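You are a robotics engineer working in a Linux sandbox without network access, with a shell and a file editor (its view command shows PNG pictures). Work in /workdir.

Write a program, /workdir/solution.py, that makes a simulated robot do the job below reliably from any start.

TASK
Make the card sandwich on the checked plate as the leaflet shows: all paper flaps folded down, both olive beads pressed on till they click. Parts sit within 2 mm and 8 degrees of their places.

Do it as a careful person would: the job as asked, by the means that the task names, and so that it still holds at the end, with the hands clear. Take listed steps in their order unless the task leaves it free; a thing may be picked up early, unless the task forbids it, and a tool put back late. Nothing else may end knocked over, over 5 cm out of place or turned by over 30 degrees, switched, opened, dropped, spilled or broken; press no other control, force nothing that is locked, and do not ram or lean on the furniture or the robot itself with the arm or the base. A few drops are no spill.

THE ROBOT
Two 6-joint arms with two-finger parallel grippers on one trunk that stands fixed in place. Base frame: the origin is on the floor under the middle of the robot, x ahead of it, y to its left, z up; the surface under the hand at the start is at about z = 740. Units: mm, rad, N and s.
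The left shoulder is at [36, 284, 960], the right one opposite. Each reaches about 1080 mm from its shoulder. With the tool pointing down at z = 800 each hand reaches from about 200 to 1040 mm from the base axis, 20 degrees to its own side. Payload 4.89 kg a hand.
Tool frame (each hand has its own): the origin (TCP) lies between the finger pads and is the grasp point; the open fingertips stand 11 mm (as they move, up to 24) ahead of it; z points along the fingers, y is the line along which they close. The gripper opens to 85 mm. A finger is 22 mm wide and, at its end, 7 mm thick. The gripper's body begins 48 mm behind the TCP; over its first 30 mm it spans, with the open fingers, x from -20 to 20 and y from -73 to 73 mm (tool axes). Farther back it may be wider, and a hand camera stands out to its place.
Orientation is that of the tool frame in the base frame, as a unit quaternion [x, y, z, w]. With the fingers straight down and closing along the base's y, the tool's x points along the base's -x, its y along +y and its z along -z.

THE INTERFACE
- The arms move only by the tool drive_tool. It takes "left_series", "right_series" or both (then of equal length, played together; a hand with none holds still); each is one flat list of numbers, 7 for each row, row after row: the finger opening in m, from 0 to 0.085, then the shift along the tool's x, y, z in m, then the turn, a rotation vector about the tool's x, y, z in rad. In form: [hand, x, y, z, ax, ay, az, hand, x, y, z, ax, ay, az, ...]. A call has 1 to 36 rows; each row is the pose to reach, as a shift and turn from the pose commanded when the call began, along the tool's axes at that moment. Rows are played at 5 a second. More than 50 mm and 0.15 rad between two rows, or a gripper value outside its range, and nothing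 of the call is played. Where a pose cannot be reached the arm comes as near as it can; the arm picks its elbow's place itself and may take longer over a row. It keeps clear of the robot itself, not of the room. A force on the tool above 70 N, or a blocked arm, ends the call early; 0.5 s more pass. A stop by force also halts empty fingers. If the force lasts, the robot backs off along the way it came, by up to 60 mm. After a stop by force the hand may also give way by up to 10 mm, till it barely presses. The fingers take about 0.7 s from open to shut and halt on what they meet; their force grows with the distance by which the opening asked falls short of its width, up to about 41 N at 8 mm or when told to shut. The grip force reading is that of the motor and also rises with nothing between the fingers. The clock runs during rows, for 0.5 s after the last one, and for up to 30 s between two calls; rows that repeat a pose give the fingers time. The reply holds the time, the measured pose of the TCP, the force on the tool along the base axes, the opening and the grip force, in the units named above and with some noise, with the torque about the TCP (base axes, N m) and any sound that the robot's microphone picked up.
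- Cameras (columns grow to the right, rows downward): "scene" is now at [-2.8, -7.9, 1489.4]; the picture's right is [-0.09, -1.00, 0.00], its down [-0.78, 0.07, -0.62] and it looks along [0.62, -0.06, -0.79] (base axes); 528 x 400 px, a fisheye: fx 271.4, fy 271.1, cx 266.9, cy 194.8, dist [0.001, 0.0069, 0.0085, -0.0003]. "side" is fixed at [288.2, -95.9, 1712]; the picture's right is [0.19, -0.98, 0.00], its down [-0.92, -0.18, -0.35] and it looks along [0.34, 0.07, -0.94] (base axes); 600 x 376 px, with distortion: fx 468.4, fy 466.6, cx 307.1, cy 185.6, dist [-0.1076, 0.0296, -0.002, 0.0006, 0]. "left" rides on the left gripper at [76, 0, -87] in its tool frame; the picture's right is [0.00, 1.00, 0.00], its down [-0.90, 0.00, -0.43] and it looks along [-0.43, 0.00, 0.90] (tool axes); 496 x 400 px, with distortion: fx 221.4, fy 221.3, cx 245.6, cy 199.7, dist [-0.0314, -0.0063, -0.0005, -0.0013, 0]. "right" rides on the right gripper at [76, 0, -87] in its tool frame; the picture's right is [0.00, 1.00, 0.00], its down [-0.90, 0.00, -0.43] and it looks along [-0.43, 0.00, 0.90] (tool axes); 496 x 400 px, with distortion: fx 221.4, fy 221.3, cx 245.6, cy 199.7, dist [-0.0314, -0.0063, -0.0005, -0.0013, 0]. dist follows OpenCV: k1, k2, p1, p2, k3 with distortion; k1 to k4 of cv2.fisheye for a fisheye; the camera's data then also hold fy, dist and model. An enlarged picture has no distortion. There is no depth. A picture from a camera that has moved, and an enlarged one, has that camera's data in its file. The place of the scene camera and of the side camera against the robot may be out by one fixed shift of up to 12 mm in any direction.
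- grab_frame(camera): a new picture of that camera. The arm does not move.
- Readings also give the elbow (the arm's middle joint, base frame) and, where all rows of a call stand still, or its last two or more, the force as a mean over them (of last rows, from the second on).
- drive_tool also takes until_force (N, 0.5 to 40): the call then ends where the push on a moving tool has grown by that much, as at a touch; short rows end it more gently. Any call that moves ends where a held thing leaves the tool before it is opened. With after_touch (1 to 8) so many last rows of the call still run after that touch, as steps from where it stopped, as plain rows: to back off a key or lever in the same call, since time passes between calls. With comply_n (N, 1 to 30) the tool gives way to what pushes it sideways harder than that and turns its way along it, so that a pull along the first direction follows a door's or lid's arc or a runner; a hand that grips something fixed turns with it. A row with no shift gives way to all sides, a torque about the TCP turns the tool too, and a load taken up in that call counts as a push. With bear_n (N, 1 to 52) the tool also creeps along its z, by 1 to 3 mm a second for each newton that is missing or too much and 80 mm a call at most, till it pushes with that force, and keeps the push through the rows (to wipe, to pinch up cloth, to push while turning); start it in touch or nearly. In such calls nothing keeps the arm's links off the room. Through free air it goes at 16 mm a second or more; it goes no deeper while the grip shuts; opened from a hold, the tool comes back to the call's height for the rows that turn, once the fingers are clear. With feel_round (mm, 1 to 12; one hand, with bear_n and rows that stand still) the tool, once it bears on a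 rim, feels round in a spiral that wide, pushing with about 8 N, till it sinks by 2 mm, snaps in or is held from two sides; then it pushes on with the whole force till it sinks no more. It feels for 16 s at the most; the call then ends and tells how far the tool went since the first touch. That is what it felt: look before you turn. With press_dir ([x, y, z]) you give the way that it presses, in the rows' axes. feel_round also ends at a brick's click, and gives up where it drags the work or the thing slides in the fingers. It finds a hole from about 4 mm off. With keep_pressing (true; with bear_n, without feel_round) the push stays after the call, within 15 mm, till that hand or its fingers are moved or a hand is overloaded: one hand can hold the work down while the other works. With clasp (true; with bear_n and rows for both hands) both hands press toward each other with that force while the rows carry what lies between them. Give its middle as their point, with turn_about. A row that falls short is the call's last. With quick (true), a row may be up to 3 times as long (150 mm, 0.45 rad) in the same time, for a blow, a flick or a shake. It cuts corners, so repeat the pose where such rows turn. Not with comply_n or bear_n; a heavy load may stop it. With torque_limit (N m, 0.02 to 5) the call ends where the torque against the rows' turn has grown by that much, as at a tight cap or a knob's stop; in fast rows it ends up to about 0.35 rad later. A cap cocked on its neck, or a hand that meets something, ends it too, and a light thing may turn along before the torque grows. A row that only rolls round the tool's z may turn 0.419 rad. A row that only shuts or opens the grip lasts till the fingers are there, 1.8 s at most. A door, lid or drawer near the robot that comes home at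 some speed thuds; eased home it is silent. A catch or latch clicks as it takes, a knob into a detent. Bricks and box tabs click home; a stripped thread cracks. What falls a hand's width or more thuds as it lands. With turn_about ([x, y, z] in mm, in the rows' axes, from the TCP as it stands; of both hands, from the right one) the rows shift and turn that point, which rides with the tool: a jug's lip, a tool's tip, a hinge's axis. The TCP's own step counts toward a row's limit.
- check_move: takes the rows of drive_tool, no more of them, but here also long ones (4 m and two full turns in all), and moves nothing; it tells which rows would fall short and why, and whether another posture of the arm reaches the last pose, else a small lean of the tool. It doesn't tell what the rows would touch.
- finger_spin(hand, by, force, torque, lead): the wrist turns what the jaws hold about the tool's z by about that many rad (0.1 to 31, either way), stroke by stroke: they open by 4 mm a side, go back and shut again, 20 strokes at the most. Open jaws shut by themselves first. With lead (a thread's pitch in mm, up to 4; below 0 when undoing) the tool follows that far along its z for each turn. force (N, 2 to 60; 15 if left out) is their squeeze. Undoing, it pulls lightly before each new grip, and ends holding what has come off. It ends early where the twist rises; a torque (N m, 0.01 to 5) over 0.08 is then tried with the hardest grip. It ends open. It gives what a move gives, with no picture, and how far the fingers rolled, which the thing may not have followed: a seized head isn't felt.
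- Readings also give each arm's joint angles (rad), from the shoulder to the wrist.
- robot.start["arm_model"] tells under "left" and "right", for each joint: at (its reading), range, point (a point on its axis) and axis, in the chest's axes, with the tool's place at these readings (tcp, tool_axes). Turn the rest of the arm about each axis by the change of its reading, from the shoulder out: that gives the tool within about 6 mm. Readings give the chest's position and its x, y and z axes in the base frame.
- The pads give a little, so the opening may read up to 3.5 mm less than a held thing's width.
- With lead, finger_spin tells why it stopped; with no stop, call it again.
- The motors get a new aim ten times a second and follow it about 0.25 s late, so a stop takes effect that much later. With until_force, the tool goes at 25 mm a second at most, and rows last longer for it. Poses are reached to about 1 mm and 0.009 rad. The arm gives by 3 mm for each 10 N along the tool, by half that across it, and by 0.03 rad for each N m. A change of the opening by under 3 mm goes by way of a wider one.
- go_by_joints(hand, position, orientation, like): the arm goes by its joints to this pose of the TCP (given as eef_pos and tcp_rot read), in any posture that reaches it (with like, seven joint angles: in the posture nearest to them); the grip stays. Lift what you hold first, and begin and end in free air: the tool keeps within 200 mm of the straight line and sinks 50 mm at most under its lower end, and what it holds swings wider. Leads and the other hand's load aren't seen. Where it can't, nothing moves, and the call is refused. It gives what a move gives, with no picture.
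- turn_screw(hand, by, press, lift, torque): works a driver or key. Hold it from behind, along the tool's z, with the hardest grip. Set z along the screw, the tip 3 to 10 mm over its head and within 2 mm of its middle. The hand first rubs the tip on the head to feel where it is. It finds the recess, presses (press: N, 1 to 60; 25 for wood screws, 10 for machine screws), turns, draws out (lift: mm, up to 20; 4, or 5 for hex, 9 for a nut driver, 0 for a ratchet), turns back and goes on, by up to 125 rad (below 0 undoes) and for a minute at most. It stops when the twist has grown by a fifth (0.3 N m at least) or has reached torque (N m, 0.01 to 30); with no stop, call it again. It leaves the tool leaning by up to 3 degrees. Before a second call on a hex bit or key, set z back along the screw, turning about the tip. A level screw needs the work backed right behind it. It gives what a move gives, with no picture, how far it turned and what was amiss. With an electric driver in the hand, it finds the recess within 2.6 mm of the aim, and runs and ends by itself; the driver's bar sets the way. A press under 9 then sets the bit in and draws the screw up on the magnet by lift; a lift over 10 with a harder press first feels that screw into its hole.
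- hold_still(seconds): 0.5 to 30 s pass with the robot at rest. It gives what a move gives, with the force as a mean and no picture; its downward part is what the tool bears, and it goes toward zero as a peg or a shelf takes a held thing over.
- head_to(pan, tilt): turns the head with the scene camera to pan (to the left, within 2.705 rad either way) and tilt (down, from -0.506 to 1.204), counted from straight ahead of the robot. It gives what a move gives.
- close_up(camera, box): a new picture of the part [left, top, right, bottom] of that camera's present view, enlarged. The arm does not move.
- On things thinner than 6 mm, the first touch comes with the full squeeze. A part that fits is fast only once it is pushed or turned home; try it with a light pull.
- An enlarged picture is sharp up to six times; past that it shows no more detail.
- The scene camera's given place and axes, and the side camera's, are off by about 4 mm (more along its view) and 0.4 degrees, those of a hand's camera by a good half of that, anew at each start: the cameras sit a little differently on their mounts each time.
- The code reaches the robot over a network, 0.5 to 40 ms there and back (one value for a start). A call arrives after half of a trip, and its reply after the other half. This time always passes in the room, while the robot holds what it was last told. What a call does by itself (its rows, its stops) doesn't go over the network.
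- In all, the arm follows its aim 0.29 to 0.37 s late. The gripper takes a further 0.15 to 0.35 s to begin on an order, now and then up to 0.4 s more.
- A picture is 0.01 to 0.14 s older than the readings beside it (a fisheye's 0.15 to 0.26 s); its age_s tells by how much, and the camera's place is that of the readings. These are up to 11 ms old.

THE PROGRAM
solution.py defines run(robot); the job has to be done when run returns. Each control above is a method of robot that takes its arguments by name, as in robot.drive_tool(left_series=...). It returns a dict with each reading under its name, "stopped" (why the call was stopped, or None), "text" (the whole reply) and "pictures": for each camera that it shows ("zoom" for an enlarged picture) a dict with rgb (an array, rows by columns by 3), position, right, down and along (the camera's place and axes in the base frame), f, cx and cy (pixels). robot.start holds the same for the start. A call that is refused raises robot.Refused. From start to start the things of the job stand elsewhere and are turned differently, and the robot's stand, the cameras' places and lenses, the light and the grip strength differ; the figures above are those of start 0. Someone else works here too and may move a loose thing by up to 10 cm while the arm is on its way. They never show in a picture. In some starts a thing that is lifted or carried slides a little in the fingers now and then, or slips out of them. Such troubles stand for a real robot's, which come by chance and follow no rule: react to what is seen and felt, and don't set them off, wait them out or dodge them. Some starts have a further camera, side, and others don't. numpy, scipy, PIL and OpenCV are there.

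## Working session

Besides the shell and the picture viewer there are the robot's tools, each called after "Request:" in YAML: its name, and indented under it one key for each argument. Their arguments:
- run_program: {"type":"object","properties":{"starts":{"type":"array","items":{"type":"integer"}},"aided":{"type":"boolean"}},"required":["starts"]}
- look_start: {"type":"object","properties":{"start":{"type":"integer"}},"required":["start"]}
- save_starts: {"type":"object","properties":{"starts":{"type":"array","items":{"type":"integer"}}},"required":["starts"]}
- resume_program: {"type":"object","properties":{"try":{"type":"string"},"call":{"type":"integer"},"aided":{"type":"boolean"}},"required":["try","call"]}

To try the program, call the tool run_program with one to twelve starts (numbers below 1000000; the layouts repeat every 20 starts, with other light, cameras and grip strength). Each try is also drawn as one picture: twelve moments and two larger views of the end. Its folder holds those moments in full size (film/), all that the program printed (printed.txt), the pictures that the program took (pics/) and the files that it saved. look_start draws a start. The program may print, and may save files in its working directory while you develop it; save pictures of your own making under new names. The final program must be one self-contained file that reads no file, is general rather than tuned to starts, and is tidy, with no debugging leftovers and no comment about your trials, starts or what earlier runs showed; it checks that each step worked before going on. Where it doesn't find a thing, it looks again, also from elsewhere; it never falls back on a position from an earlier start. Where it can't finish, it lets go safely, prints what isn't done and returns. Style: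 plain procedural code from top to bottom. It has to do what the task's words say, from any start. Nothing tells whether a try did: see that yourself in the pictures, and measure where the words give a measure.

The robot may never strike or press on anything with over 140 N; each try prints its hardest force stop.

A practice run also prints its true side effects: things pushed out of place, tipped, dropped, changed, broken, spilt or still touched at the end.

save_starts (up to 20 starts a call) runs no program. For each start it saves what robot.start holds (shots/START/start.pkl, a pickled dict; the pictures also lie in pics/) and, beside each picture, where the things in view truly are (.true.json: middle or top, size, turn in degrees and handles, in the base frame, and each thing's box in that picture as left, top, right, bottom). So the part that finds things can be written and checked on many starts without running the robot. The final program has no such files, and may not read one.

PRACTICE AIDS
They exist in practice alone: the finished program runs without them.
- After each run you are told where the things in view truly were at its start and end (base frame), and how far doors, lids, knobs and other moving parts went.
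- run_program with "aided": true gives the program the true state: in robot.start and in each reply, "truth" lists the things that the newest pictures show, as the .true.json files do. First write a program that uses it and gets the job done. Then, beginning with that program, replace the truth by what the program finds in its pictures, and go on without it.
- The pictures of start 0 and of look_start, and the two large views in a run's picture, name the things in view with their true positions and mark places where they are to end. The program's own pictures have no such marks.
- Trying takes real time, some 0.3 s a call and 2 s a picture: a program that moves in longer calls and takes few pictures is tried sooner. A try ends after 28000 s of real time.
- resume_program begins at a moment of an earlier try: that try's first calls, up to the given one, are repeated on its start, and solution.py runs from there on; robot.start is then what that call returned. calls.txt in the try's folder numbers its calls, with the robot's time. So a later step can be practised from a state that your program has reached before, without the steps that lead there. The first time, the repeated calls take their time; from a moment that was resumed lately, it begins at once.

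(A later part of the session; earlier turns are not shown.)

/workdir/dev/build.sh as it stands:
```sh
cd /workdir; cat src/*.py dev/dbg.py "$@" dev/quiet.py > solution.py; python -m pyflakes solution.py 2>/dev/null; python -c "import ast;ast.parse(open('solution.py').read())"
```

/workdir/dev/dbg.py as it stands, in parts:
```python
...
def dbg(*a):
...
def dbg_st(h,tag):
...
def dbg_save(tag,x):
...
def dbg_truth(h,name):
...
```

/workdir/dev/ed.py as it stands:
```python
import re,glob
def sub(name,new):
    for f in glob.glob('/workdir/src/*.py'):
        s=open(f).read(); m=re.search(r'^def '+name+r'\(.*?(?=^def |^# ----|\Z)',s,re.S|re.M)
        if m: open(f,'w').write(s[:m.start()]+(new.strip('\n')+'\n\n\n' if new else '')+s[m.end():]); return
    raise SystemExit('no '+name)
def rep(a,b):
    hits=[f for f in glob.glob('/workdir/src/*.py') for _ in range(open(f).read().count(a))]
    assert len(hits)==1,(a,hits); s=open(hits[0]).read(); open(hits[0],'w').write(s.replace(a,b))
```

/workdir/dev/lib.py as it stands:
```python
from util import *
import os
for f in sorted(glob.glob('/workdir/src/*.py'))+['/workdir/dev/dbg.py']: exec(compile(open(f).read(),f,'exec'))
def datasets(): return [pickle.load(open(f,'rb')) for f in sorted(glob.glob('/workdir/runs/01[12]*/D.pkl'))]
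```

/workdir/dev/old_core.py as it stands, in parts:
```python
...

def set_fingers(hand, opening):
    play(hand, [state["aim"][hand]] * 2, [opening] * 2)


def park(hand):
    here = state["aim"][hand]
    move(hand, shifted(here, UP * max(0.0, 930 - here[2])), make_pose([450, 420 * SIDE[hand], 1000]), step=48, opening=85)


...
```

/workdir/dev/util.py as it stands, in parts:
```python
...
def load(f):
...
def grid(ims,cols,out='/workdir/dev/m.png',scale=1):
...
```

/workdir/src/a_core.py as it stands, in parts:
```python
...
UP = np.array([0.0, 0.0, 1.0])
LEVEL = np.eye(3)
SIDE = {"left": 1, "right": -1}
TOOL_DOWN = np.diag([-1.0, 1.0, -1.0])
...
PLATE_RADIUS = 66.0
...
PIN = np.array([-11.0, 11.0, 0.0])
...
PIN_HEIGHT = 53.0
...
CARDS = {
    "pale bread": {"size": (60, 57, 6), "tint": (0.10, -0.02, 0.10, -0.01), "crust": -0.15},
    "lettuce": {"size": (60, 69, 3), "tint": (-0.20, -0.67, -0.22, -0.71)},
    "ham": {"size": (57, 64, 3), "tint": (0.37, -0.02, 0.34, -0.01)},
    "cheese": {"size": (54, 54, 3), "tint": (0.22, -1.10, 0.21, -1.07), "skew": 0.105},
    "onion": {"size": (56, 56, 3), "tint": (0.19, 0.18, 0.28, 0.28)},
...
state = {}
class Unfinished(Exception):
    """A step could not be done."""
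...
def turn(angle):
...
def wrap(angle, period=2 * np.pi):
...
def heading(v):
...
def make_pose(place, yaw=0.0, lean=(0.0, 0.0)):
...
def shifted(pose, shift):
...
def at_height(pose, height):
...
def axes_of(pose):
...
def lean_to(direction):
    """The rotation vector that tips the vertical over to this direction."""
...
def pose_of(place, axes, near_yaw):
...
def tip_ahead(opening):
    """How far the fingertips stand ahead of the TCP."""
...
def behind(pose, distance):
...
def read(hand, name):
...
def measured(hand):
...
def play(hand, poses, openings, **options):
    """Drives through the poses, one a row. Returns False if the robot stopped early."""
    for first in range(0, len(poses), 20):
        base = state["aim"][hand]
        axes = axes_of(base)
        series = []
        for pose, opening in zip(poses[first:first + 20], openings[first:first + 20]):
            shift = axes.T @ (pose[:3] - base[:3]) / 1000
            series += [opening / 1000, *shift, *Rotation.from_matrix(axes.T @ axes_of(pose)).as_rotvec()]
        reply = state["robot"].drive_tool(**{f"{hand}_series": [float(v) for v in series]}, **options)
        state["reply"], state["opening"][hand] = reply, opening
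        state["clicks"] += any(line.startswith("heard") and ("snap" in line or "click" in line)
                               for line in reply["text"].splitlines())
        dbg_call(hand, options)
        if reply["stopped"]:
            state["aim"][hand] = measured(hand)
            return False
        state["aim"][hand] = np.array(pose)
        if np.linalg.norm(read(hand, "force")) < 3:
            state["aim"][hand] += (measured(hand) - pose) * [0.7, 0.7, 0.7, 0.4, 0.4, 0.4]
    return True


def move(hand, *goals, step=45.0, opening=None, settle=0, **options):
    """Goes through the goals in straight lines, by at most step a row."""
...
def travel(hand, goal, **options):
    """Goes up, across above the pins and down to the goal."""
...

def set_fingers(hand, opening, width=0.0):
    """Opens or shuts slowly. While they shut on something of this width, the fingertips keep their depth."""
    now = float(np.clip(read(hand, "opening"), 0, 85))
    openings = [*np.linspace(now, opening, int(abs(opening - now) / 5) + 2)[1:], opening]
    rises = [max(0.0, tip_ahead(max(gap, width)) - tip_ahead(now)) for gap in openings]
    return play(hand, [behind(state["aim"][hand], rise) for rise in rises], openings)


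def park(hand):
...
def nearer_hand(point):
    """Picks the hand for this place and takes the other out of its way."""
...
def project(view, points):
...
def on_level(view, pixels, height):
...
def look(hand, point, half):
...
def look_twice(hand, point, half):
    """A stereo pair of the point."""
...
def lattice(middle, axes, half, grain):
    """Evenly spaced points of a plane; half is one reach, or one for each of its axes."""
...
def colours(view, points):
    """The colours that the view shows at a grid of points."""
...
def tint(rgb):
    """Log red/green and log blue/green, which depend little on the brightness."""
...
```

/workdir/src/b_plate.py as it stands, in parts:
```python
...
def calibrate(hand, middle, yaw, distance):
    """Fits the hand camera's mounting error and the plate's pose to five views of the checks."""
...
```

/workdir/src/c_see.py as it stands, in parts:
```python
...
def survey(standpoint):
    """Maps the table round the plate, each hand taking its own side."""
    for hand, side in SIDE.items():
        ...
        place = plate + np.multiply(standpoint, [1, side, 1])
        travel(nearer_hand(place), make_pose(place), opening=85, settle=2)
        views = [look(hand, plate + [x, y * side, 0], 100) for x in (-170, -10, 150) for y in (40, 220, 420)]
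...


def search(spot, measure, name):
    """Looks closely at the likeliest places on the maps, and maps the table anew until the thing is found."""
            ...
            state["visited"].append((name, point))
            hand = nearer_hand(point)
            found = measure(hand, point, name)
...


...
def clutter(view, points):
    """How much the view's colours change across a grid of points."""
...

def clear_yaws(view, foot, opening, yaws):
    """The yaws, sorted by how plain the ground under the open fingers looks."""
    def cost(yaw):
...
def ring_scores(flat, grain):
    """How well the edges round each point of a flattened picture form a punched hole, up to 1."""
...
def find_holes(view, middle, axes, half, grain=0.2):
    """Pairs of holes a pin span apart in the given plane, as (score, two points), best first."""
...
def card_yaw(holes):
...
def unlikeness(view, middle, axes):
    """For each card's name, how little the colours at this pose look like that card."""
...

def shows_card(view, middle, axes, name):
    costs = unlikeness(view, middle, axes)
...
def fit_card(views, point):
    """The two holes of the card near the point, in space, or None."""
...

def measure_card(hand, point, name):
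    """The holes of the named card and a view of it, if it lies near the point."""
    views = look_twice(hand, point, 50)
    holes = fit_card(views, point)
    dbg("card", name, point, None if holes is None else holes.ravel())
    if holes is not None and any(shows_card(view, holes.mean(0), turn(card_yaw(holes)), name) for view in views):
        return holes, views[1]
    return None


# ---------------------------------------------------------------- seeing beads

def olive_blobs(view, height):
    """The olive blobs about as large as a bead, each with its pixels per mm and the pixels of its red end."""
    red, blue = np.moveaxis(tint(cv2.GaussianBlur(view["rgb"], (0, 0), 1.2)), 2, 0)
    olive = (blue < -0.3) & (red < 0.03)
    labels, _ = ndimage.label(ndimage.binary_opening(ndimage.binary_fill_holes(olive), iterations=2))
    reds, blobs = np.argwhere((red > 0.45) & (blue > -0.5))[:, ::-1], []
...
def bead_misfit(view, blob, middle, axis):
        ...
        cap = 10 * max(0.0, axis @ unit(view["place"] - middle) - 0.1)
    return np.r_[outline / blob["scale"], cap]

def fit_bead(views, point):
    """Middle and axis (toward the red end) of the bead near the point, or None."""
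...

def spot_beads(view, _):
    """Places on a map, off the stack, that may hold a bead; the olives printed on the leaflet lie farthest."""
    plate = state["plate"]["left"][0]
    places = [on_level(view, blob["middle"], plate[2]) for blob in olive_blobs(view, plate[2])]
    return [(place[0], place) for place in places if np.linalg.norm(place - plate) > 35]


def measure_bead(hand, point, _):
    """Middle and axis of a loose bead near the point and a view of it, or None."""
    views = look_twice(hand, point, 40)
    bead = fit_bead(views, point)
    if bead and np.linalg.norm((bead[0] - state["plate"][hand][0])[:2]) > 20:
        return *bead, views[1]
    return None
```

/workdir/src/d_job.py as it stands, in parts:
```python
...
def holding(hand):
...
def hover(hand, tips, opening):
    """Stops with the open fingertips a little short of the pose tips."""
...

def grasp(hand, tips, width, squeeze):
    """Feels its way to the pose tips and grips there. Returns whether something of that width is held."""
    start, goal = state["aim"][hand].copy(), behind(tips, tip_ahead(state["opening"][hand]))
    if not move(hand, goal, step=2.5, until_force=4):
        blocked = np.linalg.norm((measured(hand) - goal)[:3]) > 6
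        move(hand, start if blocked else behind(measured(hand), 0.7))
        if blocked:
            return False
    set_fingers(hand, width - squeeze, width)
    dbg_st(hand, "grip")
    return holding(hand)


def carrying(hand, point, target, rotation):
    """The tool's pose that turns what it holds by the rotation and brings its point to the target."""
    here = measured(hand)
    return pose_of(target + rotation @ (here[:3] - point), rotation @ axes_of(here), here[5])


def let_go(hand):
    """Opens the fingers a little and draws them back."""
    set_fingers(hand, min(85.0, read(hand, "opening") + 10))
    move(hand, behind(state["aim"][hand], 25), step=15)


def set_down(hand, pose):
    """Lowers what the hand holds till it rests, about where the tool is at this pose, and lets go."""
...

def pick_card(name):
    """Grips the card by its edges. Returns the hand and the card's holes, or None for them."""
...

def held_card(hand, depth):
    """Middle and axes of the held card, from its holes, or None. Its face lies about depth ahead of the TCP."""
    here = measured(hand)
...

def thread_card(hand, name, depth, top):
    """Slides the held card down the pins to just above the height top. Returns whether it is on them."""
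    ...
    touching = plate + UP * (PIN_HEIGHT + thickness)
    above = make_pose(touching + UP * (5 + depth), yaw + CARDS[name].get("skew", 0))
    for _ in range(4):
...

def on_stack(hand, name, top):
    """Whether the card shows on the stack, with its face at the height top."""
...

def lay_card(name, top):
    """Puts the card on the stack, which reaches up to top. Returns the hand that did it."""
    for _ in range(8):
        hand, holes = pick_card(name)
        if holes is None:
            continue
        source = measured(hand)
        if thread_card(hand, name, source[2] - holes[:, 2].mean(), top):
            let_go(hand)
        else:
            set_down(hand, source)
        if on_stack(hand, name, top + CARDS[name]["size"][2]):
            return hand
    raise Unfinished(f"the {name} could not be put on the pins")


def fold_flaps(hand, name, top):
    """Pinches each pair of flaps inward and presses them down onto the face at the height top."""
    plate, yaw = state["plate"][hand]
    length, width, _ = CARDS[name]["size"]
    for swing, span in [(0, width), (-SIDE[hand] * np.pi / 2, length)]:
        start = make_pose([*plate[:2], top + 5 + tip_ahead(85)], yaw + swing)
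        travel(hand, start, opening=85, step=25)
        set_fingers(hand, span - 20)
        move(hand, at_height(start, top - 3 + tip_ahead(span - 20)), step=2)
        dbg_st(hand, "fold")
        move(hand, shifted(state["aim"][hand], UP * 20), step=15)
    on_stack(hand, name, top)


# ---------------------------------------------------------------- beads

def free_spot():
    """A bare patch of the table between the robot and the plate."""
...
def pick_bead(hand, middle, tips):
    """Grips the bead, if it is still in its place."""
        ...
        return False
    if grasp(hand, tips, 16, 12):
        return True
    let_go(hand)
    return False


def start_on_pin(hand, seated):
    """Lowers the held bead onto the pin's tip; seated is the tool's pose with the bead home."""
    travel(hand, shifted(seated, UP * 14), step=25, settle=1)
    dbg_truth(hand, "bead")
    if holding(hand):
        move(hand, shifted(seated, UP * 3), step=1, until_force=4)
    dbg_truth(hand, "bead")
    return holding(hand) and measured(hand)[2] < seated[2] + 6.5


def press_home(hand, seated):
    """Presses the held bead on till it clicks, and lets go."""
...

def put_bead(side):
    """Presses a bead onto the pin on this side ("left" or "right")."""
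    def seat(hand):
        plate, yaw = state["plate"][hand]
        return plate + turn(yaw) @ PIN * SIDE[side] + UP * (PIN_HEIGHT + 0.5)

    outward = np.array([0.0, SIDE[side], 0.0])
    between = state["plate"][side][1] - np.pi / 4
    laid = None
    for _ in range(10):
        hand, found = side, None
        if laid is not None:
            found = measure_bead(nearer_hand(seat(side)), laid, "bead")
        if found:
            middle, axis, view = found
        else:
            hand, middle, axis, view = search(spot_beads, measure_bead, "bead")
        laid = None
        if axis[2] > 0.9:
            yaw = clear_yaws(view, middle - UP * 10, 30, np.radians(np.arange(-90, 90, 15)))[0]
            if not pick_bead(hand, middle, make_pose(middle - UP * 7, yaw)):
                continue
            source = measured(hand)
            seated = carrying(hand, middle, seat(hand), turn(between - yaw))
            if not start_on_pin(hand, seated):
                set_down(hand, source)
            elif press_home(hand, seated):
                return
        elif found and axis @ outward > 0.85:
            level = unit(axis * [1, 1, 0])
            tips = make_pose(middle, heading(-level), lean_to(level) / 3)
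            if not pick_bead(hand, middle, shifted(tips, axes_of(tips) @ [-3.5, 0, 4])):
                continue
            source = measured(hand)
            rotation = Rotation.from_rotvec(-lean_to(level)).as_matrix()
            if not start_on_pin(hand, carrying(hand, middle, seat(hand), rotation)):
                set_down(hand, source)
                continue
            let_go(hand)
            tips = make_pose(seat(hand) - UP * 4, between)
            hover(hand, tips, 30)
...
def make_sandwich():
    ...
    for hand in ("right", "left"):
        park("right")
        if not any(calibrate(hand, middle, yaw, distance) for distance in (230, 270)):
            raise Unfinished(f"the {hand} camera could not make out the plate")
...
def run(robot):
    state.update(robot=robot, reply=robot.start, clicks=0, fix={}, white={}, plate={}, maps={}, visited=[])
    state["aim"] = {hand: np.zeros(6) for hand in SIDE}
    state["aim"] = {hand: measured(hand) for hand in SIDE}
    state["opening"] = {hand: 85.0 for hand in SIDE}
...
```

```bash
cd /workdir && grep -e "\] card" -e held -e "force': 10" runs/013_start5/log.txt | cut -c1-170 | tail -24; grep "in hand" runs/008_start[12]/log.txt | cut -c1-100 | head -12
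```

```text
[157] held [-0.49  0.31  0.09] [-0.45 -0.49] 31.254
[163]   call {'until_force': 10} l [715.8 -85.8 793.6] [0.11 0.57 0.8 ] tip 775.9 F [0.4, -0.8, 2.6] op 64.0 35.4  []
[177] card cheese [ 833.65 -209.74  765.74] [ 820.83 -200.22  767.23  845.65 -218.88  767.23]
[187] held [1.67 0.51 0.59] [-6.73 -2.26] 31.704
[193]   call {'until_force': 10} r [714.  -84.5 800.5] [-0.37  2.27  7.  ] tip 780.4 F [-2.4, 0.4, 0.4] op 54.0 36.3  []
[202] card onion [ 745.65 -315.24  765.74] [ 734.98 -303.21  766.84  755.98 -326.29  766.82]
[212] held [-0.64  0.15  0.64] [-0.11 -3.05] 31.966
[218]   call {'until_force': 10} r [718.  -84.  802.8] [-0.12  2.86  0.23] tip 783.1 F [-0.9, -0.9, 1.4] op 55.8 34.9  []
[227] card dark bread [ 657.65 -234.74  765.74] [ 646.57 -223.84  768.97  668.63 -245.89  768.96]
[237] held [1.14 0.15 0.62] [-1.16 -2.93] 31.961
[242]   call {'until_force': 10} r [714.8 -85.1 827.9] [-0.02  2.75  1.03] tip 808.6 F [-0.3, 0.2, -0.2] op 57.7 23.0 stopped in row 3 (right hand): the force on the tool
[244]   call {'until_force': 10} r [714.2 -84.9 804.3] [-0.04  2.86  1.6 ] tip 785.0 F [2.8, 0.2, 1.6] op 57.7 23.2  []
[279] card bacon [745.8   39.93 765.68] [733.65  50.43 766.05 757.02  29.99 766.38]
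[289] held [1.45 0.25 0.39] [-0.75 -1.97] 31.678
[294]   call {'until_force': 10} l [714.4 -85.4 810.2] [-0.36  1.83  1.03] tip 793.1 F [0.4, 0.0, 0.0] op 66.3 35.6  []
[303] card tomato [833.55  40.43 765.68] [823.69  52.32 766.06 843.46  28.17 766.04]
[313] held [1.55 0.16 0.5 ] [-1.19 -2.45] 31.82
[318]   call {'until_force': 10} l [714.2 -85.6 814.5] [-0.03  2.29  1.6 ] tip 795.3 F [-1.3, 1.5, 6.3] op 58.0 34.7  []
[327] card egg [745.3  145.43 765.68] [732.99 154.6  766.44 757.9  135.87 766.43]
[338] held [-0.15  0.06  0.5 ] [-0.67 -2.45] 31.82
[343]   call {'until_force': 10} l [716.1 -84.4 814.1] [-0.36  2.52  0.69] tip 796.0 F [0.2, -0.6, -0.4] op 62.2 35.0  []
[357] card seeded bread [ 746.4  -209.49  765.74] [ 734.21 -198.85  769.71  756.18 -220.81  769.7 ]
[366] held [0.12 0.51 0.1 ] [-0.46 -0.5 ] 31.254
[372]   call {'until_force': 10} r [714.5 -85.6 820.8] [0.23 0.46 0.57] tip 801.3 F [0.6, 0.6, 0.5] op 56.9 36.3  []
runs/008_start1/log.txt:in hand [-1.1  0.2  0. ] [30.97 -0.18] [-3.66  0.06 65.23]
runs/008_start1/log.txt:in hand [ 0.1 -0.   0. ] [30.97 -0.32] [-1.67  0.65 59.72]
runs/008_start1/log.txt:in hand [-1.1  0.2 -0. ] [31.25  0.22] [ 0.42  0.99 60.42]
runs/008_start1/log.txt:in hand [ 0.6   0.06 -0.  ] [30.99  0.37] [ 1.27  0.8  61.02]
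runs/008_start1/log.txt:in hand [ 0.7  0.4 -0. ] [31.25  0.43] [ 0.58  0.61 58.11]
runs/008_start1/log.txt:in hand [ 0.7  0.1 -0. ] [30.83  0.17] [-0.32 -0.34 65.32]
runs/008_start1/log.txt:in hand [ 0.3  0.1 -0. ] [30.83  0.19] [ 1.72  1.22 62.22]
runs/008_start1/log.txt:in hand [ 0.2  0.2 -0. ] [30.55 -0.27] [ 0.14  1.61 62.33]
runs/008_start1/log.txt:in hand [-0.4  0.4  0. ] [30.83 -0.56] [-0.76 -0.56 60.63]
runs/008_start1/log.txt:in hand [0.  0.3 0. ] [30.97 -0.84] [-1.39  0.63 67.12]
runs/008_start2/log.txt:in hand [-0.5  0.7  0. ] [30.83 -0.04] [-2.74  2.5  68.06]
runs/008_start2/log.txt:in hand [-0.4  0.2 -0. ] [31.11  0.04] [-0.67 -0.01 58.2 ]
```

```bash
cd /workdir && grep -A3 "^grip" runs/008_start1/log.txt | cut -c1-130 | head -15; grep -e "] grip" -e "truth" runs/013_start5/log.txt | cut -c1-130 | sed -n 7,24p; sed -n 1,3p runs/013_start5/calls.txt | cut -c1-200;  sed -n 264,270p runs/013_start5/calls.txt | cut -c1-200
```

```text
grip 45.5 [607.3 114.6 781.6] [0.11 0.11 0.23] tip 762.3 [0.1, -0.5, -0.5] 57.7 41.2  []
     truth [(array([ -0.3,   0.4, -14.6]), -90.0, 0)] [175.2, 93.5, 64.0, 60.0]
over 48.4 [662.6 -34.7 842.1] [-0.23  0.11  0.23] tip 822.8 [-1.1, -0.2, -0.2] 57.7 42.0  []
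     truth [(array([ -0.6,  -0.3, -14.1]), -90.0, 0)] [180.0, 94.9, 64.0, 60.0]
--
grip 83.9 [ 783.4 -264.4  778.2] [-0.23  0.11  3.9 ] tip 761.8 [1.0, 0.0, 1.3] 68.9 39.8  []
     truth [(array([ -0.4,   0.4, -12.2]), -86.0, 1)] []
over 87.6 [663.3 -34.2 836.8] [ 0.23 -0.11  0.  ] tip 820.4 [-0.1, 0.7, 0.8] 68.9 39.8  []
     truth [(array([ -0.3,   0.2, -12.8]), -90.0, 1)] []
--
grip 105.1 [783.7 194.1 779.6] [ 0.35  0.1  -5.84] tip 761.9 [-0.6, -0.3, 0.1] 64.0 39.1  []
     truth [(array([ -0.7,  -0.1, -13.6]), -96.0, 0)] []
over 108.8 [666.6 -33.8 838.3] [-0.11 -0.23  0.11] tip 820.6 [0.2, 0.2, 0.6] 64.0 39.4  []
     truth [(array([ -0.6,  -0.2, -14.3]), -90.0, 1)] []
--
[147]      truth [(array([833., 145., 766.]), -96.0, 0)] tcp [834.8 146.4 800.7]
[153] grip l [833.9 145.3 778.4] [ 0.11 -0.12 -5.84] tip 760.7 F [-0.3, 0.4, -1.1] op 64.0 35.1  []
[157]      truth [(array([713., -84., 827.]), -90.0, 0)] tcp [713.9 -83.9 839.1]
[179]      truth [(array([ 833., -210.,  766.]), -82.0, 0)] tcp [ 833.9 -211.1  803. ]
[184] grip r [ 833.3 -208.6  783.3] [-0.13  0.1  14.14] tip 763.2 F [-0.3, 0.0, -0.4] op 54.0 36.2  []
[187]      truth [(array([717., -86., 828.]), -90.0, 0)] tcp [716.3 -85.7 843.9]
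[203]      truth [(array([ 745., -315.,  766.]), -93.0, 0)] tcp [ 744.6 -314.3  801.2]
[208] grip r [ 745.7 -315.7  783. ] [ 0.   -0.   -2.86] tip 763.3 F [-0.1, -0.6, -0.4] op 55.8 35.0  []
[212]      truth [(array([714., -85., 828.]), -90.0, 3)] tcp [714.7 -84.5 844.3]
[229]      truth [(array([ 657., -235.,  767.]), -90.0, 0)] tcp [ 657.8 -235.5  800.1]
[234] grip r [ 657.2 -233.5  779.4] [0.11 0.11 0.  ] tip 760.1 F [0.0, 0.9, -0.4] op 57.7 22.7  []
[237]      truth [(array([715., -84., 829.]), -90.0, 0)] tcp [715.2 -84.4 840. ]
[281]      truth [(array([745.,  40., 766.]), -86.0, 0)] tcp [747.5  38.7 800.6]
[286] grip l [745.1  40.9 779.9] [ 0.   -0.    3.55] tip 762.8 F [0.9, 0.1, 1.4] op 66.3 35.0  []
[289]      truth [(array([715., -84., 829.]), -90.0, 1)] tcp [715.3 -84.3 841.8]
[305]      truth [(array([833.,  40., 766.]), -96.0, 0)] tcp [834.   39.2 803.5]
[310] grip l [833.5  41.1 778.2] [-0.01 -0.11 -5.96] tip 759.0 F [-0.3, -0.5, -0.7] op 58.0 35.6  []
[313]      truth [(array([715., -85., 828.]), -90.0, 1)] tcp [715.1 -85.4 839.4]
1 0.0 s grab_frame
2 0.0 s grab_frame
3 2.0 s drive_tool
264 374.4 s drive_tool
265 375.8 s drive_tool
266 375.8 s close_up
267 379.3 s drive_tool
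268 382.7 s drive_tool
269 382.7 s close_up
270 384.3 s drive_tool
```

```bash
cd /workdir/dev && cat > p6.py <<'E'
from lib import *
S=pickle.load(open(sys.argv[1]+'/saved.pkl','rb')); ims=[]
for tag,x in S:
    if tag!='stack': continue
    name,face,yaw,v=x; v['rgb']=v['rgb'].astype('f4')
    pts=lattice(face,turn(yaw),44,.2); fl=colours(v,pts); sc=ring_scores(fl,.2)
    print(name,[round(float(sc[np.linalg.norm(pts-face-s*PIN,axis=2)<1.5].max()),2) for s in(1,-1)],end=' ')
    if 'crust' in CARDS[name]:
        print([tint(colours(v,lattice(face+turn(yaw+a)[:,0]*24,turn(yaw+a),(2,8),.5))).mean((0,1)) for a in np.arange(4)*np.pi/2],end='')
    print(); ims.append(fl[::-1,::-1].clip(0,255))
grid(ims,6,scale=.5)
E
python p6.py ../runs/013_start5
```

```text
pale bread [0.48, 0.56] [array([ 0.11, -0.02], dtype=float32), array([ 0.16, -0.2 ], dtype=float32), array([ 0.09, -0.  ], dtype=float32), array([ 0.09, -0.  ], dtype=float32)]
pale bread [0.48, 0.47] [array([ 0.17, -0.22], dtype=float32), array([ 0.16, -0.19], dtype=float32), array([ 0.16, -0.19], dtype=float32), array([ 0.15, -0.19], dtype=float32)]
lettuce [0.44, 0.53] 
ham [0.49, 0.52] 
cheese [0.52, 0.59] 
onion [0.5, 0.53] 
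dark bread [0.47, 0.65] [array([ 0.1 , -0.01], dtype=float32), array([ 0.34, -0.36], dtype=float32), array([0.08, 0.  ], dtype=float32), array([ 0.09, -0.  ], dtype=float32)]
dark bread [0.48, 0.72] [array([ 0.37, -0.41], dtype=float32), array([ 0.34, -0.36], dtype=float32), array([ 0.34, -0.36], dtype=float32), array([ 0.34, -0.36], dtype=float32)]
bacon [0.42, 0.59] 
tomato [0.51, 0.47] 
egg [0.64, 0.68] 
seeded bread [0.74, 0.57] 
```

View /workdir/dev/m.png

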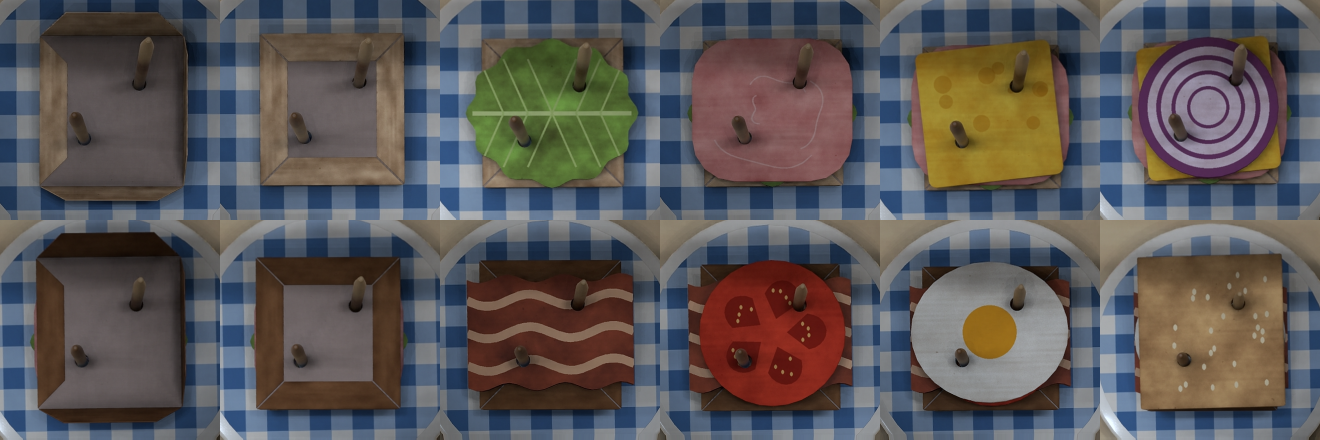

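```bash
cd /workdir/dev && grep -n "grab_frame" ../runs/013_start5/calls.txt | head -4; cat ../runs/009_start0/log.txt | grep -A1 -e "^grip" -e "^over" | head -6 | cut -c1-150; python - <<'E'
from ed import *
sub('set_fingers','''
def set_fingers(hand, opening):
    """Opens or shuts slowly. While they shut, the hand backs off so that the fingertips keep their depth."""
    now = float(np.clip(read(hand, "opening"), 0, 85))
    openings = [*np.linspace(now, opening, int(abs(opening - now) / 5) + 2)[1:], opening]
    rises = [max(0.0, tip_ahead(gap) - tip_ahead(now)) for gap in openings]
    play(hand, [behind(state["aim"][hand], rise) for rise in rises], openings)
''')
rep('''    set_fingers(hand, width - squeeze, width)
''','''    set_fingers(hand, width + 3)
    play(hand, [state["aim"][hand]] * 4, [width - 1, width - 1 - squeeze / 2, width - squeeze, width - squeeze])
''')
rep('''            state["aim"][hand] += (measured(hand) - pose) * [0.7, 0.7, 0.7, 0.4, 0.4, 0.4]
''','''            trust = 0.95 if np.linalg.norm(shift) > 0.05 else 0.6
            state["aim"][hand] += (measured(hand) - pose) * np.repeat([trust, 0.4], 3)
''')
E
cat > resume.py <<'E'

def load_state(robot,f):
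    import pickle
    state.update(pickle.load(open(f,'rb'))); state.update(robot=robot,reply=robot.start)
    state["aim"] = {hand: measured(hand) for hand in SIDE}
    state["opening"] = {hand: float(min(85,read(hand,'opening'))) for hand in SIDE}
E
cat > t3.py <<'E'
def flaps(h,name,tag):
    r=state['robot'].grab_frame(camera=h)
    dbg(tag,read(h,'opening'),read(h,'grasp_force'),[(t['name'].split()[-2],t['now']) for t in r['truth'] if name in t['name'] and 'flap' in t['name']])
def run(robot):
    load_state(robot,'/workdir/runs/013_start5/state_beads.pkl')
    for name,c,yaw,w in (('pale',[657,65,762],0,57),('dark',[657,-235,762],np.pi/2,60)):
        h=nearer_hand(c); tips=make_pose(c,yaw); hover(h,tips,85); move(h,behind(tips,11),step=5); set_fingers(h,w+3); flaps(h,name,'near')
        for g in (w-.5,w-4,w-7.5,w-11):
            play(h,[state['aim'][h]]*2,[g]*2); flaps(h,name,g)
            move(h,shifted(state['aim'][h],UP*40),state['aim'][h].copy(),step=20); flaps(h,name,' lifted')
        set_fingers(h,85); flaps(h,name,'open'); move(h,behind(tips,60))
E
sh build.sh dev/resume.py dev/t3.py
```

```text
1:1 0.0 s grab_frame
2:2 0.0 s grab_frame
57:57 62.2 s grab_frame
62:62 70.5 s grab_frame
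```

Request:
resume_program:
  try: "013_start5"
  call: 30
  aided: true

```text
start 5: the program ran to its end; ended at 95 s after 47 calls; force stops 0; side effects: none; picture: runs/014_start5/film.png
truly, at the start (base frame, mm): pale bread tile middle [657.0, 65.0, 767.0], turned -90.0 degrees; punched lettuce card middle [833.0, -315.0, 766.0], turned -86.0 degrees; punched ham card middle [833.0, 145.0, 766.0], turned -96.0 degrees; punched cheese card middle [833.0, -210.0, 766.0], turned -82.0 degrees; punched onion card middle [745.0, -315.0, 766.0], turned -93.0 degrees; dark bread tile middle [657.0, -235.0, 767.0], turned -90.0 degrees; punched bacon card middle [745.0, 40.0, 766.0], turned -86.0 degrees; punched tomato card middle [833.0, 40.0, 766.0], turned -96.0 degrees; punched egg card middle [745.0, 145.0, 766.0], turned -82.0 degrees; seeded bread tile middle [745.0, -210.0, 767.0], turned -90.0 degrees; olive bead middle [568.0, -9.0, 750.0], turned -76.0 degrees; olive bead middle [575.0, -186.0, 748.0], turned -13.0 degrees; pale bread tile near flap middle [624.0, 65.0, 775.0], turned to 60.0 degrees (shut 180.0, open 0.0); pale bread tile left flap middle [657.0, 96.0, 775.0], turned to 70.0 degrees (shut 180.0, open 0.0); pale bread tile right flap middle [657.0, 35.0, 775.0], turned to 67.0 degrees (shut 180.0, open 0.0); pale bread tile far flap middle [689.0, 65.0, 775.0], turned to 64.0 degrees (shut 180.0, open 0.0)
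truly, at the end (base frame, mm): pale bread tile middle [656.0, 66.0, 767.0], turned -90.0 degrees; punched lettuce card middle [833.0, -315.0, 766.0], turned -86.0 degrees; punched ham card middle [833.0, 145.0, 766.0], turned -96.0 degrees; punched cheese card middle [833.0, -210.0, 766.0], turned -82.0 degrees; punched onion card middle [745.0, -315.0, 766.0], turned -93.0 degrees; dark bread tile middle [657.0, -234.0, 767.0], turned -90.0 degrees; punched bacon card middle [745.0, 40.0, 766.0], turned -86.0 degrees; punched tomato card middle [833.0, 40.0, 766.0], turned -96.0 degrees; punched egg card middle [745.0, 145.0, 766.0], turned -82.0 degrees; seeded bread tile middle [745.0, -210.0, 767.0], turned -90.0 degrees; olive bead middle [568.0, -9.0, 750.0], turned -76.0 degrees; olive bead middle [575.0, -186.0, 748.0], turned -13.0 degrees; dark bread tile far flap middle [687.0, -234.0, 775.0], turned to 94.7 degrees (shut 180.0, open 0.0); dark bread tile right flap middle [657.0, -265.0, 775.0], turned to 67.0 degrees (shut 180.0, open 0.0); dark bread tile near flap middle [627.0, -234.0, 775.0], turned to 95.2 degrees (shut 180.0, open 0.0); dark bread tile left flap middle [657.0, -204.0, 775.0], turned to 69.9 degrees (shut 180.0, open 0.0)
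truly, parts that move: pale bread tile near flap turns from 180 (shut) to 0 (open) degrees: 60 at the start, 60 to 60.1 on the way, 60.1 at the end; pale bread tile left flap turns from 180 (shut) to 0 (open) degrees: 70 at the start, 70 to 180 on the way, 180 at the end; pale bread tile right flap turns from 180 (shut) to 0 (open) degrees: 67 at the start, 67 to 98 on the way, 98 at the end; pale bread tile far flap turns from 180 (shut) to 0 (open) degrees: 64 at the start, 64 to 64 on the way, 64 at the end; dark bread tile right flap turns from 180 (shut) to 0 (open) degrees: 67 at the start, 67 to 67 on the way, 67 at the end; dark bread tile near flap turns from 180 (shut) to 0 (open) degrees: 60 at the start, 60 to 95.2 on the way, 95.2 at the end; dark bread tile far flap turns from 180 (shut) to 0 (open) degrees: 64 at the start, 64 to 94.7 on the way, 94.7 at the end; dark bread tile left flap turns from 180 (shut) to 0 (open) degrees: 70 at the start, 69.9 to 70 on the way, 69.9 at the end
```

```bash
cd /workdir && cat runs/014*/log.txt | cut -c1-170
```

```text
[51] near 61.0 0.1 [('right', 78.8), ('left', 85.9), ('far', 64.0), ('near', 60.0)]
[52] 56.5 57.7 2.4 [('right', 95.3), ('left', 91.5), ('far', 64.0), ('near', 60.0)]
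[55]  lifted 57.7 3.1 [('right', 95.3), ('left', 91.4), ('far', 64.0), ('near', 60.0)]
[57] 53 57.7 15.6 [('right', 95.2), ('left', 92.3), ('far', 64.0), ('near', 60.0)]
[58]  lifted 57.7 15.6 [('right', 95.2), ('left', 92.3), ('far', 64.0), ('near', 60.0)]
[60] 49.5 57.7 36.6 [('left', 176.4), ('right', 95.5), ('far', 64.0), ('near', 60.0)]
[62]  lifted 57.7 36.3 [('left', 180.0), ('right', 97.8), ('far', 64.0), ('near', 60.0)]
[62] 46 57.7 36.0 [('left', 180.0), ('right', 97.8), ('far', 64.0), ('near', 60.1)]
[65]  lifted 57.7 36.5 [('left', 180.0), ('right', 98.0), ('far', 64.0), ('near', 60.1)]
[68] open 85.2 0.0 [('left', 180.0), ('right', 98.0), ('far', 64.0), ('near', 60.1)]
[79] near 63.5 0.0 [('left', 70.0), ('near', 81.0), ('far', 85.3), ('right', 67.0)]
[80] 59.5 61.0 3.1 [('left', 70.0), ('near', 93.8), ('far', 91.2), ('right', 67.0)]
[82]  lifted 61.0 2.7 [('left', 69.9), ('near', 93.8), ('far', 91.2), ('right', 67.0)]
[84] 56 61.0 15.9 [('left', 69.9), ('near', 93.8), ('far', 91.9), ('right', 67.0)]
[85]  lifted 61.0 16.9 [('left', 69.9), ('near', 93.8), ('far', 91.9), ('right', 67.0)]
[86] 52.5 61.0 36.8 [('left', 69.9), ('near', 94.4), ('far', 92.6), ('right', 67.0)]
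[88]  lifted 61.0 36.5 [('left', 69.9), ('far', 94.6), ('near', 94.9), ('right', 67.0)]
[89] 49 61.0 36.4 [('left', 69.9), ('near', 94.9), ('far', 94.6), ('right', 67.0)]
[91]  lifted 61.0 36.9 [('left', 69.9), ('near', 95.2), ('far', 94.7), ('right', 67.0)]
[94] open 85.1 0.0 [('left', 69.9), ('near', 95.2), ('far', 94.7), ('right', 67.0)]
```

```bash
cd /workdir/dev && python - <<'E'
from ed import *
sub('shows_card','''
def likest(view, middle, axes):
    """The entry of CARDS that the view shows at this pose; empty if it shows none."""
    costs = unlikeness(view, middle, axes)
    dbg("   shows", state["dbg"], [(n, round(float(costs[n]), 2)) for n in sorted(costs, key=costs.get)[:2]])
    name = min(costs, key=costs.get)
    return CARDS[name] if costs[name] < 0.4 else {}
''')
sub('measure_card','''
def measure_card(hand, point, name):
    """Middle and yaw of the named card's face, if it lies near the point."""
    views = look_twice(hand, point, 50)
    holes = fit_card(views, point)
    dbg("card", name, point, None if holes is None else holes.ravel()); dbg_save("card", (name, point, *views))
    if holes is None:
        return None
    middle, yaw = holes.mean(0), card_yaw(holes)
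    return (middle, yaw) if any(likest(view, middle, turn(yaw)) is CARDS[name] for view in views) else None
''')
sub('spot_beads','''
def spot_beads(view, _):
    """Places on a map that may hold a bead. The stack and the leaflet's printed olives, far back, come last."""
    plate = state["plate"]["left"][0]
    places = [on_level(view, blob["middle"], plate[2]) for blob in olive_blobs(view, plate[2])]
    return [(place[0] - plate[0] if np.linalg.norm(place - plate) > PLATE_RADIUS else 215, place) for place in places]
''')
sub('measure_bead','''
def measure_bead(hand, point, _):
    """Middle and axis of a loose bead near the point and a view of it, or None."""
    views = look_twice(hand, point, 40)
    bead = fit_bead(views, point)
    dbg_save("bead", (point, *views))
    if bead and all(np.linalg.norm(bead[0] - seat) > 8 for seat in state["beads on"]):
        return *bead, views[1]
    return None
''')
rep('''    red, blue = np.moveaxis(tint(cv2.GaussianBlur(view["rgb"], (0, 0), 1.2)), 2, 0)
    olive = (blue < -0.3) & (red < 0.03)
''','''    rgb = cv2.GaussianBlur(view["rgb"], (0, 0), 1.2)
    red, blue = np.moveaxis(tint(rgb), 2, 0)
    olive = (blue < -0.3) & (red < 0.03) & (rgb[..., 1] < 170)
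''')
rep('''    return np.r_[outline / blob["scale"], cap]''','''    return np.r_[(outline - 0.7 * outline.mean()) / blob["scale"], cap]''')
sub('pick_card','''
def pick_card(hand, name, middle, yaw):
    """Grips the card by two edges, if it is still in its place. Returns the tool's yaw against it, or None."""
    card = CARDS[name]
    # Tiles are held lightly by their near and far edges, so that no flap pops over before its turn.
    for crosswise in (1, 0) if "crust" in card else (0, 1):
        width, swing = card["size"][1 - crosswise], card.get("skew", 0) - crosswise * SIDE[hand] * np.pi / 2
        tips = make_pose(middle - UP * (card["size"][2] + 2), yaw + swing)
        hover(hand, tips, 85 if "crust" in card else width + 16)
        pairs = find_holes(look(hand, middle, 40), middle, LEVEL, 25)[:3]
        dbg("again", [(round(float(s), 2), p.mean(0) - middle) for s, p in pairs[:1]]); dbg_truth(hand, name)
        if not any(np.linalg.norm(holes.mean(0) - middle) < 2 for _, holes in pairs):
            return None
        if grasp(hand, tips, width, 4 if "crust" in card else 10):
            return swing
    return None
''')
sub('grasp','''
def grasp(hand, tips, width, squeeze):
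    """Feels its way to the pose tips and grips something of this width there, or else backs out."""
    start, opening = state["aim"][hand].copy(), state["opening"][hand]
    goal = behind(tips, tip_ahead(opening))
    if not move(hand, behind(goal, 20), goal, step=2.5, until_force=4):
        move(hand, behind(measured(hand), 0.7))
    if np.linalg.norm((measured(hand) - goal)[:3]) < 7:
        set_fingers(hand, width + 3)
        play(hand, [state["aim"][hand]] * 3, [width - 0.5, width - squeeze, width - squeeze])
        dbg_st(hand, "grip")
        if holding(hand):
            return True
        set_fingers(hand, opening)
    move(hand, start, step=15)
    return False
''')
sub('carrying','''
def carrying(hand, point, target, rotation):
    """The tool's pose that turns what it holds by the rotation and brings its point to the target."""
    here = measured(hand)
    return pose_of(target + rotation @ (here[:3] - point), rotation @ axes_of(here), here[5])


def centred(hand, point):
    """Where the shutting fingers have pushed the point."""
    here = measured(hand)
    across = axes_of(here)[:, 1]
    return point - across * (across @ (point - here[:3]))
''')
sub('held_card','''
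def held_card(hand, depth, swing):
    """Middle and axes of the held card, from its holes, or None. Its face lies about depth ahead of the TCP."""
    here = measured(hand)
    middle, axes = behind(here, -depth)[:3], axes_of(here) @ TOOL_DOWN
    view = look(hand, middle, 36)
    dbg_save("held", (middle, axes, view))
    pairs = [holes for _, holes in find_holes(view, middle, axes, 30) if abs((holes.mean(0) - middle) @ axes[:, 1]) < 4]
    if not pairs:
        return None
    holes = pairs[0] if (pairs[0][0] - pairs[0][1]) @ axes @ turn(-swing) @ PIN > 0 else pairs[0][::-1]

    def turned(x):
        return axes @ Rotation.from_euler("zy", [x[3] - swing, x[4]]).as_matrix()

    def misfit(x):
        error = project(view, middle + x[:3] + np.array([PIN, -PIN]) @ turned(x).T) - project(view, holes)
        return np.r_[error.ravel() / view["f"] * 700, x[2], x[4] / 0.04]

    x = least_squares(misfit, np.zeros(5)).x
    dbg("held", x[:3], np.degrees(x[3:]), np.linalg.norm(holes[0] - holes[1]))
    return middle + x[:3], turned(x)
''')
rep('def thread_card(hand, name, depth, top):','def thread_card(hand, name, depth, swing, top):')
rep('yaw + CARDS[name].get("skew", 0))','yaw + swing)')
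rep('held_card(hand, depth)\n','held_card(hand, depth, swing)\n')
sub('on_stack','''
def look_at_stack(hand, top):
    """A view of the stack from above, with the middle and axes of its face at the height top."""
    plate, yaw = state["plate"][hand]
    face = np.r_[plate[:2], top]
    travel(hand, make_pose(plate + [40, 0, PIN_HEIGHT + 45], yaw), opening=85, settle=2)
    view = look(hand, face, 45)
    dbg_save("stack", (face, yaw, view))
    return view, face, turn(yaw)


def holes_on_pins(view, face, axes):
    scores = [ring_scores(colours(view, lattice(face + axes @ pin, axes, 6, 0.2)), 0.2) for pin in (PIN, -PIN)]
    return all(score[23:-23, 23:-23].max() > 0.33 for score in scores)


def flaps_down(view, face, axes):
    """For the far, left, near and right flap, whether its brown back covers the tile's grey face."""
    def blueness(offset):
        return tint(colours(view, lattice(face + offset, axes, 3, 0.5)))[..., 1].mean()
    return [blueness(axes @ turn(k * np.pi / 2) @ [22.5, 0, 0]) < blueness(0) - 0.1 for k in range(4)]
''')
sub('lay_card','''
def lay_card(name, top):
    """Puts the card on the stack, which reaches up to top. Returns the hand that did it."""
    for _ in range(8):
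        hand, middle, yaw = search(spot_card, measure_card, name)
        swing = pick_card(hand, name, middle, yaw)
        if swing is None:
            continue
        source = measured(hand)
        threaded = thread_card(hand, name, source[2] - middle[2], swing, top)
        if threaded:
            let_go(hand)
        else:
            set_down(hand, source)
        stack = look_at_stack(hand, top + CARDS[name]["size"][2])
        if likest(*stack).get("tint") == CARDS[name]["tint"] and (threaded or holes_on_pins(*stack)):
            return hand
    raise Unfinished(f"the {name} could not be put on the pins")
''')
sub('fold_flaps','''
def fold_flaps(hand, name, top):
    """Pinches each pair of flaps inward and presses them down onto the face at the height top."""
    plate, yaw = state["plate"][hand]
    length, width, _ = CARDS[name]["size"]
    for height in (5, 3, 7):
        for swing, span in [(-SIDE[hand] * np.pi / 2, length), (0, width)]:
            tips = make_pose([*plate[:2], top + height], yaw + swing)
            hover(hand, tips, 85)
            move(hand, behind(tips, tip_ahead(85)), step=10)
            set_fingers(hand, span - 20)
            move(hand, at_height(tips, top - 3 + tip_ahead(span - 20)), step=2)
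            dbg_st(hand, "fold")
        if all(flaps_down(*look_at_stack(hand, top))):
            return
    raise Unfinished(f"the flaps of the {name} did not stay down")
''')
rep('''    if grasp(hand, tips, 16, 12):
        return True
    let_go(hand)
    return False
''','''    return grasp(hand, tips, 16, 12)
''')
sub('start_on_pin','''
def start_on_pin(hand, seated):
    """Lowers the held bead onto the pin's tip; seated is the tool's pose with the bead home."""
    travel(hand, shifted(seated, UP * 18), step=25)
    if holding(hand):
        move(hand, shifted(seated, UP * 14), settle=1)
        dbg_truth(hand, "bead")
        move(hand, shifted(seated, UP * 3), step=1, until_force=5)
    return holding(hand) and measured(hand)[2] < seated[2] + 7
''')
sub('press_home','''
def press_home(hand):
    """Presses the held bead down its pin and lets go. Returns whether it clicked or withstood a light pull."""
    clicks, start = state["clicks"], state["aim"][hand].copy()
    for depth in np.arange(1.5, 14, 1.5):
        move(hand, shifted(start, -UP * depth))
        dbg_st(hand, "press")
        if state["clicks"] > clicks or read(hand, "force")[2] > 15:
            break
    fast = state["clicks"] > clicks
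    if not fast and holding(hand):
        move(hand, shifted(measured(hand), UP * 2), settle=2)
        dbg_st(hand, "pull")
        fast = read(hand, "force")[2] < -2.5
    let_go(hand)
    dbg_truth(hand, "bead")
    return fast


def seat_of(hand, side):
    """Where a bead's middle is when it is home on the pin of this side."""
    plate, yaw = state["plate"][hand]
    return plate + turn(yaw) @ PIN * SIDE[side] + UP * (PIN_HEIGHT + 0.5)
''')
sub('put_bead','''
def put_bead(side):
    """Presses a bead onto the pin on this side, "left" or "right".

    A standing bead goes straight to the pin. A lying one is first laid out on a bare patch with its red end
    toward the other side, then gripped at a slant, swung upright onto the pin and pressed from above.
    """
    inward = np.array([0.0, -SIDE[side], 0.0])
    between_pins = state["plate"][side][1] - np.pi / 4
    expected, patch = None, np.full(3, np.inf)
    for _ in range(12):
        found = expected is not None and measure_bead(use(side), expected, "bead")
        hand, middle, axis, view = (side, *found) if found else search(spot_beads, measure_bead, "bead")
        expected, upright = middle, axis[2] > 0.9
        if np.linalg.norm(middle - seat_of(hand, side)) < 8:
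            tips, rotation = make_pose(middle - UP * 5, between_pins), None
        elif upright:
            yaw = clear_yaw(view, middle - UP * 10, 30)
            tips, rotation = make_pose(middle - UP * 7, yaw), turn(between_pins - yaw)
        elif np.linalg.norm(middle - patch) < 30 and axis @ inward > 0.85:
            hand, tipping = use(side), lean_to(axis * [1, 1, 0])
            tips, rotation = make_pose(middle, heading(-axis), tipping / 3), Rotation.from_rotvec(-tipping).as_matrix()
            tips = shifted(tips, axes_of(tips) @ [-3.5, 0, 4.5])
        else:
            if pick_bead(hand, middle, make_pose(middle - UP * 6, wrap(heading(axis), np.pi))):
                expected = patch = free_spot() + UP * 8
                yaw = wrap(measured(hand)[5] + heading(inward) - heading(axis))
                set_down(hand, make_pose(patch + UP * (tip_ahead(16) - 6), yaw))
            continue
        if not pick_bead(hand, middle, tips):
            continue
        source = measured(hand)
        if rotation is not None and not start_on_pin(hand, carrying(hand, centred(hand, middle), seat_of(hand, side), rotation)):
            expected = middle if holding(hand) else seat_of(hand, side)
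            set_down(hand, source)
            continue
        expected = seat_of(hand, side)
        if rotation is not None and not upright:
            let_go(hand)
        elif press_home(hand):
            state["beads on"].append(expected)
            return
    raise Unfinished(f"no bead could be pressed onto the {side} pin")
''')
sub('clear_yaws','''
def clear_yaw(view, foot, opening):
    """The yaw at which the ground under the open fingers looks plainest."""
    def cost(yaw):
        axes = turn(yaw)
        fingers = [lattice(foot + axes[:, 1] * side * (opening / 2 + 5), axes, (14, 8), 0.5) for side in (-1, 1)]
        return sum(np.clip(clutter(view, points) - 0.02, 0, 0.1).mean() for points in fingers) + 0.003 * abs(yaw)
    return min(np.radians(np.arange(-90, 90, 15)), key=cost)
''')
sub('nearer_hand','''
def use(hand):
    """Takes the other hand out of this one's way."""
    park("right" if hand == "left" else "left")
    return hand
''')
rep('travel(nearer_hand(place), make_pose(place)','travel(use(hand), make_pose(place)')
rep('hand = nearer_hand(point)','hand = use("left" if point[1] > state["plate"]["left"][0][1] else "right")')
rep('''        park("right")
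        if not any(calibrate(hand,''','''        if not any(calibrate(use(hand),''')
rep('''maps={}, visited=[])
''','''maps={}, visited=[])
    state["beads on"] = []
''')
E
cat > t4.py <<'E'
def run(robot):
    load_state(robot,'/workdir/runs/013_start5/state_beads.pkl'); state['beads on']=[]
    for side in SIDE: put_bead(side)
    for h in SIDE: park(h)
E
sh build.sh dev/resume.py dev/t4.py
```

```text
(no output)
```

Request:
resume_program:
  try: "013_start5"
  call: 266
  aided: true

```text
start 5: the program ran to its end; ended at 485 s after 68 calls; force stops 0; side effects: none; picture: runs/015_start5/film.png
truly, at the start (base frame, mm): pale bread tile middle [657.0, 65.0, 767.0], turned -90.0 degrees; punched lettuce card middle [833.0, -315.0, 766.0], turned -86.0 degrees; punched ham card middle [833.0, 145.0, 766.0], turned -96.0 degrees; punched cheese card middle [833.0, -210.0, 766.0], turned -82.0 degrees; punched onion card middle [745.0, -315.0, 766.0], turned -93.0 degrees; dark bread tile middle [657.0, -235.0, 767.0], turned -90.0 degrees; punched bacon card middle [745.0, 40.0, 766.0], turned -86.0 degrees; punched tomato card middle [833.0, 40.0, 766.0], turned -96.0 degrees; punched egg card middle [745.0, 145.0, 766.0], turned -82.0 degrees; seeded bread tile middle [745.0, -210.0, 767.0], turned -90.0 degrees; olive bead middle [568.0, -9.0, 750.0], turned -76.0 degrees; olive bead middle [575.0, -186.0, 748.0], turned -13.0 degrees; pale bread tile near flap middle [624.0, 65.0, 775.0], turned to 60.0 degrees (shut 180.0, open 0.0); pale bread tile left flap middle [657.0, 96.0, 775.0], turned to 70.0 degrees (shut 180.0, open 0.0); pale bread tile right flap middle [657.0, 35.0, 775.0], turned to 67.0 degrees (shut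 180.0, open 0.0); pale bread tile far flap middle [689.0, 65.0, 775.0], turned to 64.0 degrees (shut 180.0, open 0.0)
truly, at the end (base frame, mm): pale bread tile middle [715.0, -85.0, 769.0], turned -89.0 degrees; punched lettuce card middle [714.0, -85.0, 774.0], turned -90.0 degrees; punched ham card middle [714.0, -85.0, 777.0], turned -90.0 degrees; punched cheese card middle [714.0, -85.0, 780.0], turned -90.0 degrees; punched onion card middle [714.0, -85.0, 783.0], turned -90.0 degrees; dark bread tile middle [714.0, -85.0, 788.0], turned -90.0 degrees; punched bacon card middle [714.0, -85.0, 793.0], turned -89.0 degrees; punched tomato card middle [714.0, -85.0, 796.0], turned -89.0 degrees; punched egg card middle [714.0, -84.0, 799.0], turned -89.0 degrees; seeded bread tile middle [714.0, -85.0, 804.0], turned -89.0 degrees; olive bead middle [703.0, -74.0, 819.0], turned -107.0 degrees; olive bead middle [725.0, -96.0, 819.0], turned 24.0 degrees; blue napkin middle [744.0, -557.0, 764.0], its own corners [[799.0, -501.0, 779.0], [735.0, -511.0, 753.0], [692.0, -660.0, 773.0], [822.0, -585.0, 754.0]], 25% lying open; yellow napkin middle [830.0, 391.0, 763.0], its own corners [[783.0, 405.0, 740.0], [753.0, 356.0, 792.0], [930.0, 369.0, 768.0], [871.0, 355.0, 740.0]], 20% lying open
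truly, parts that move: pale bread tile near flap turns from 180 (shut) to 0 (open) degrees: 60 at the start, 60 to 180 on the way, 180 at the end; pale bread tile left flap turns from 180 (shut) to 0 (open) degrees: 70 at the start, 70 to 180 on the way, 180 at the end; pale bread tile right flap turns from 180 (shut) to 0 (open) degrees: 67 at the start, 67 to 180 on the way, 180 at the end; pale bread tile far flap turns from 180 (shut) to 0 (open) degrees: 64 at the start, 64 to 180 on the way, 180 at the end; dark bread tile near flap turns from 180 (shut) to 0 (open) degrees: 60 at the start, 60 to 180 on the way, 180 at the end; dark bread tile right flap turns from 180 (shut) to 0 (open) degrees: 67 at the start, 66.9 to 180 on the way, 180 at the end; dark bread tile left flap turns from 180 (shut) to 0 (open) degrees: 70 at the start, 69.9 to 180 on the way, 180 at the end; dark bread tile far flap turns from 180 (shut) to 0 (open) degrees: 64 at the start, 64 to 180 on the way, 180 at the end
```

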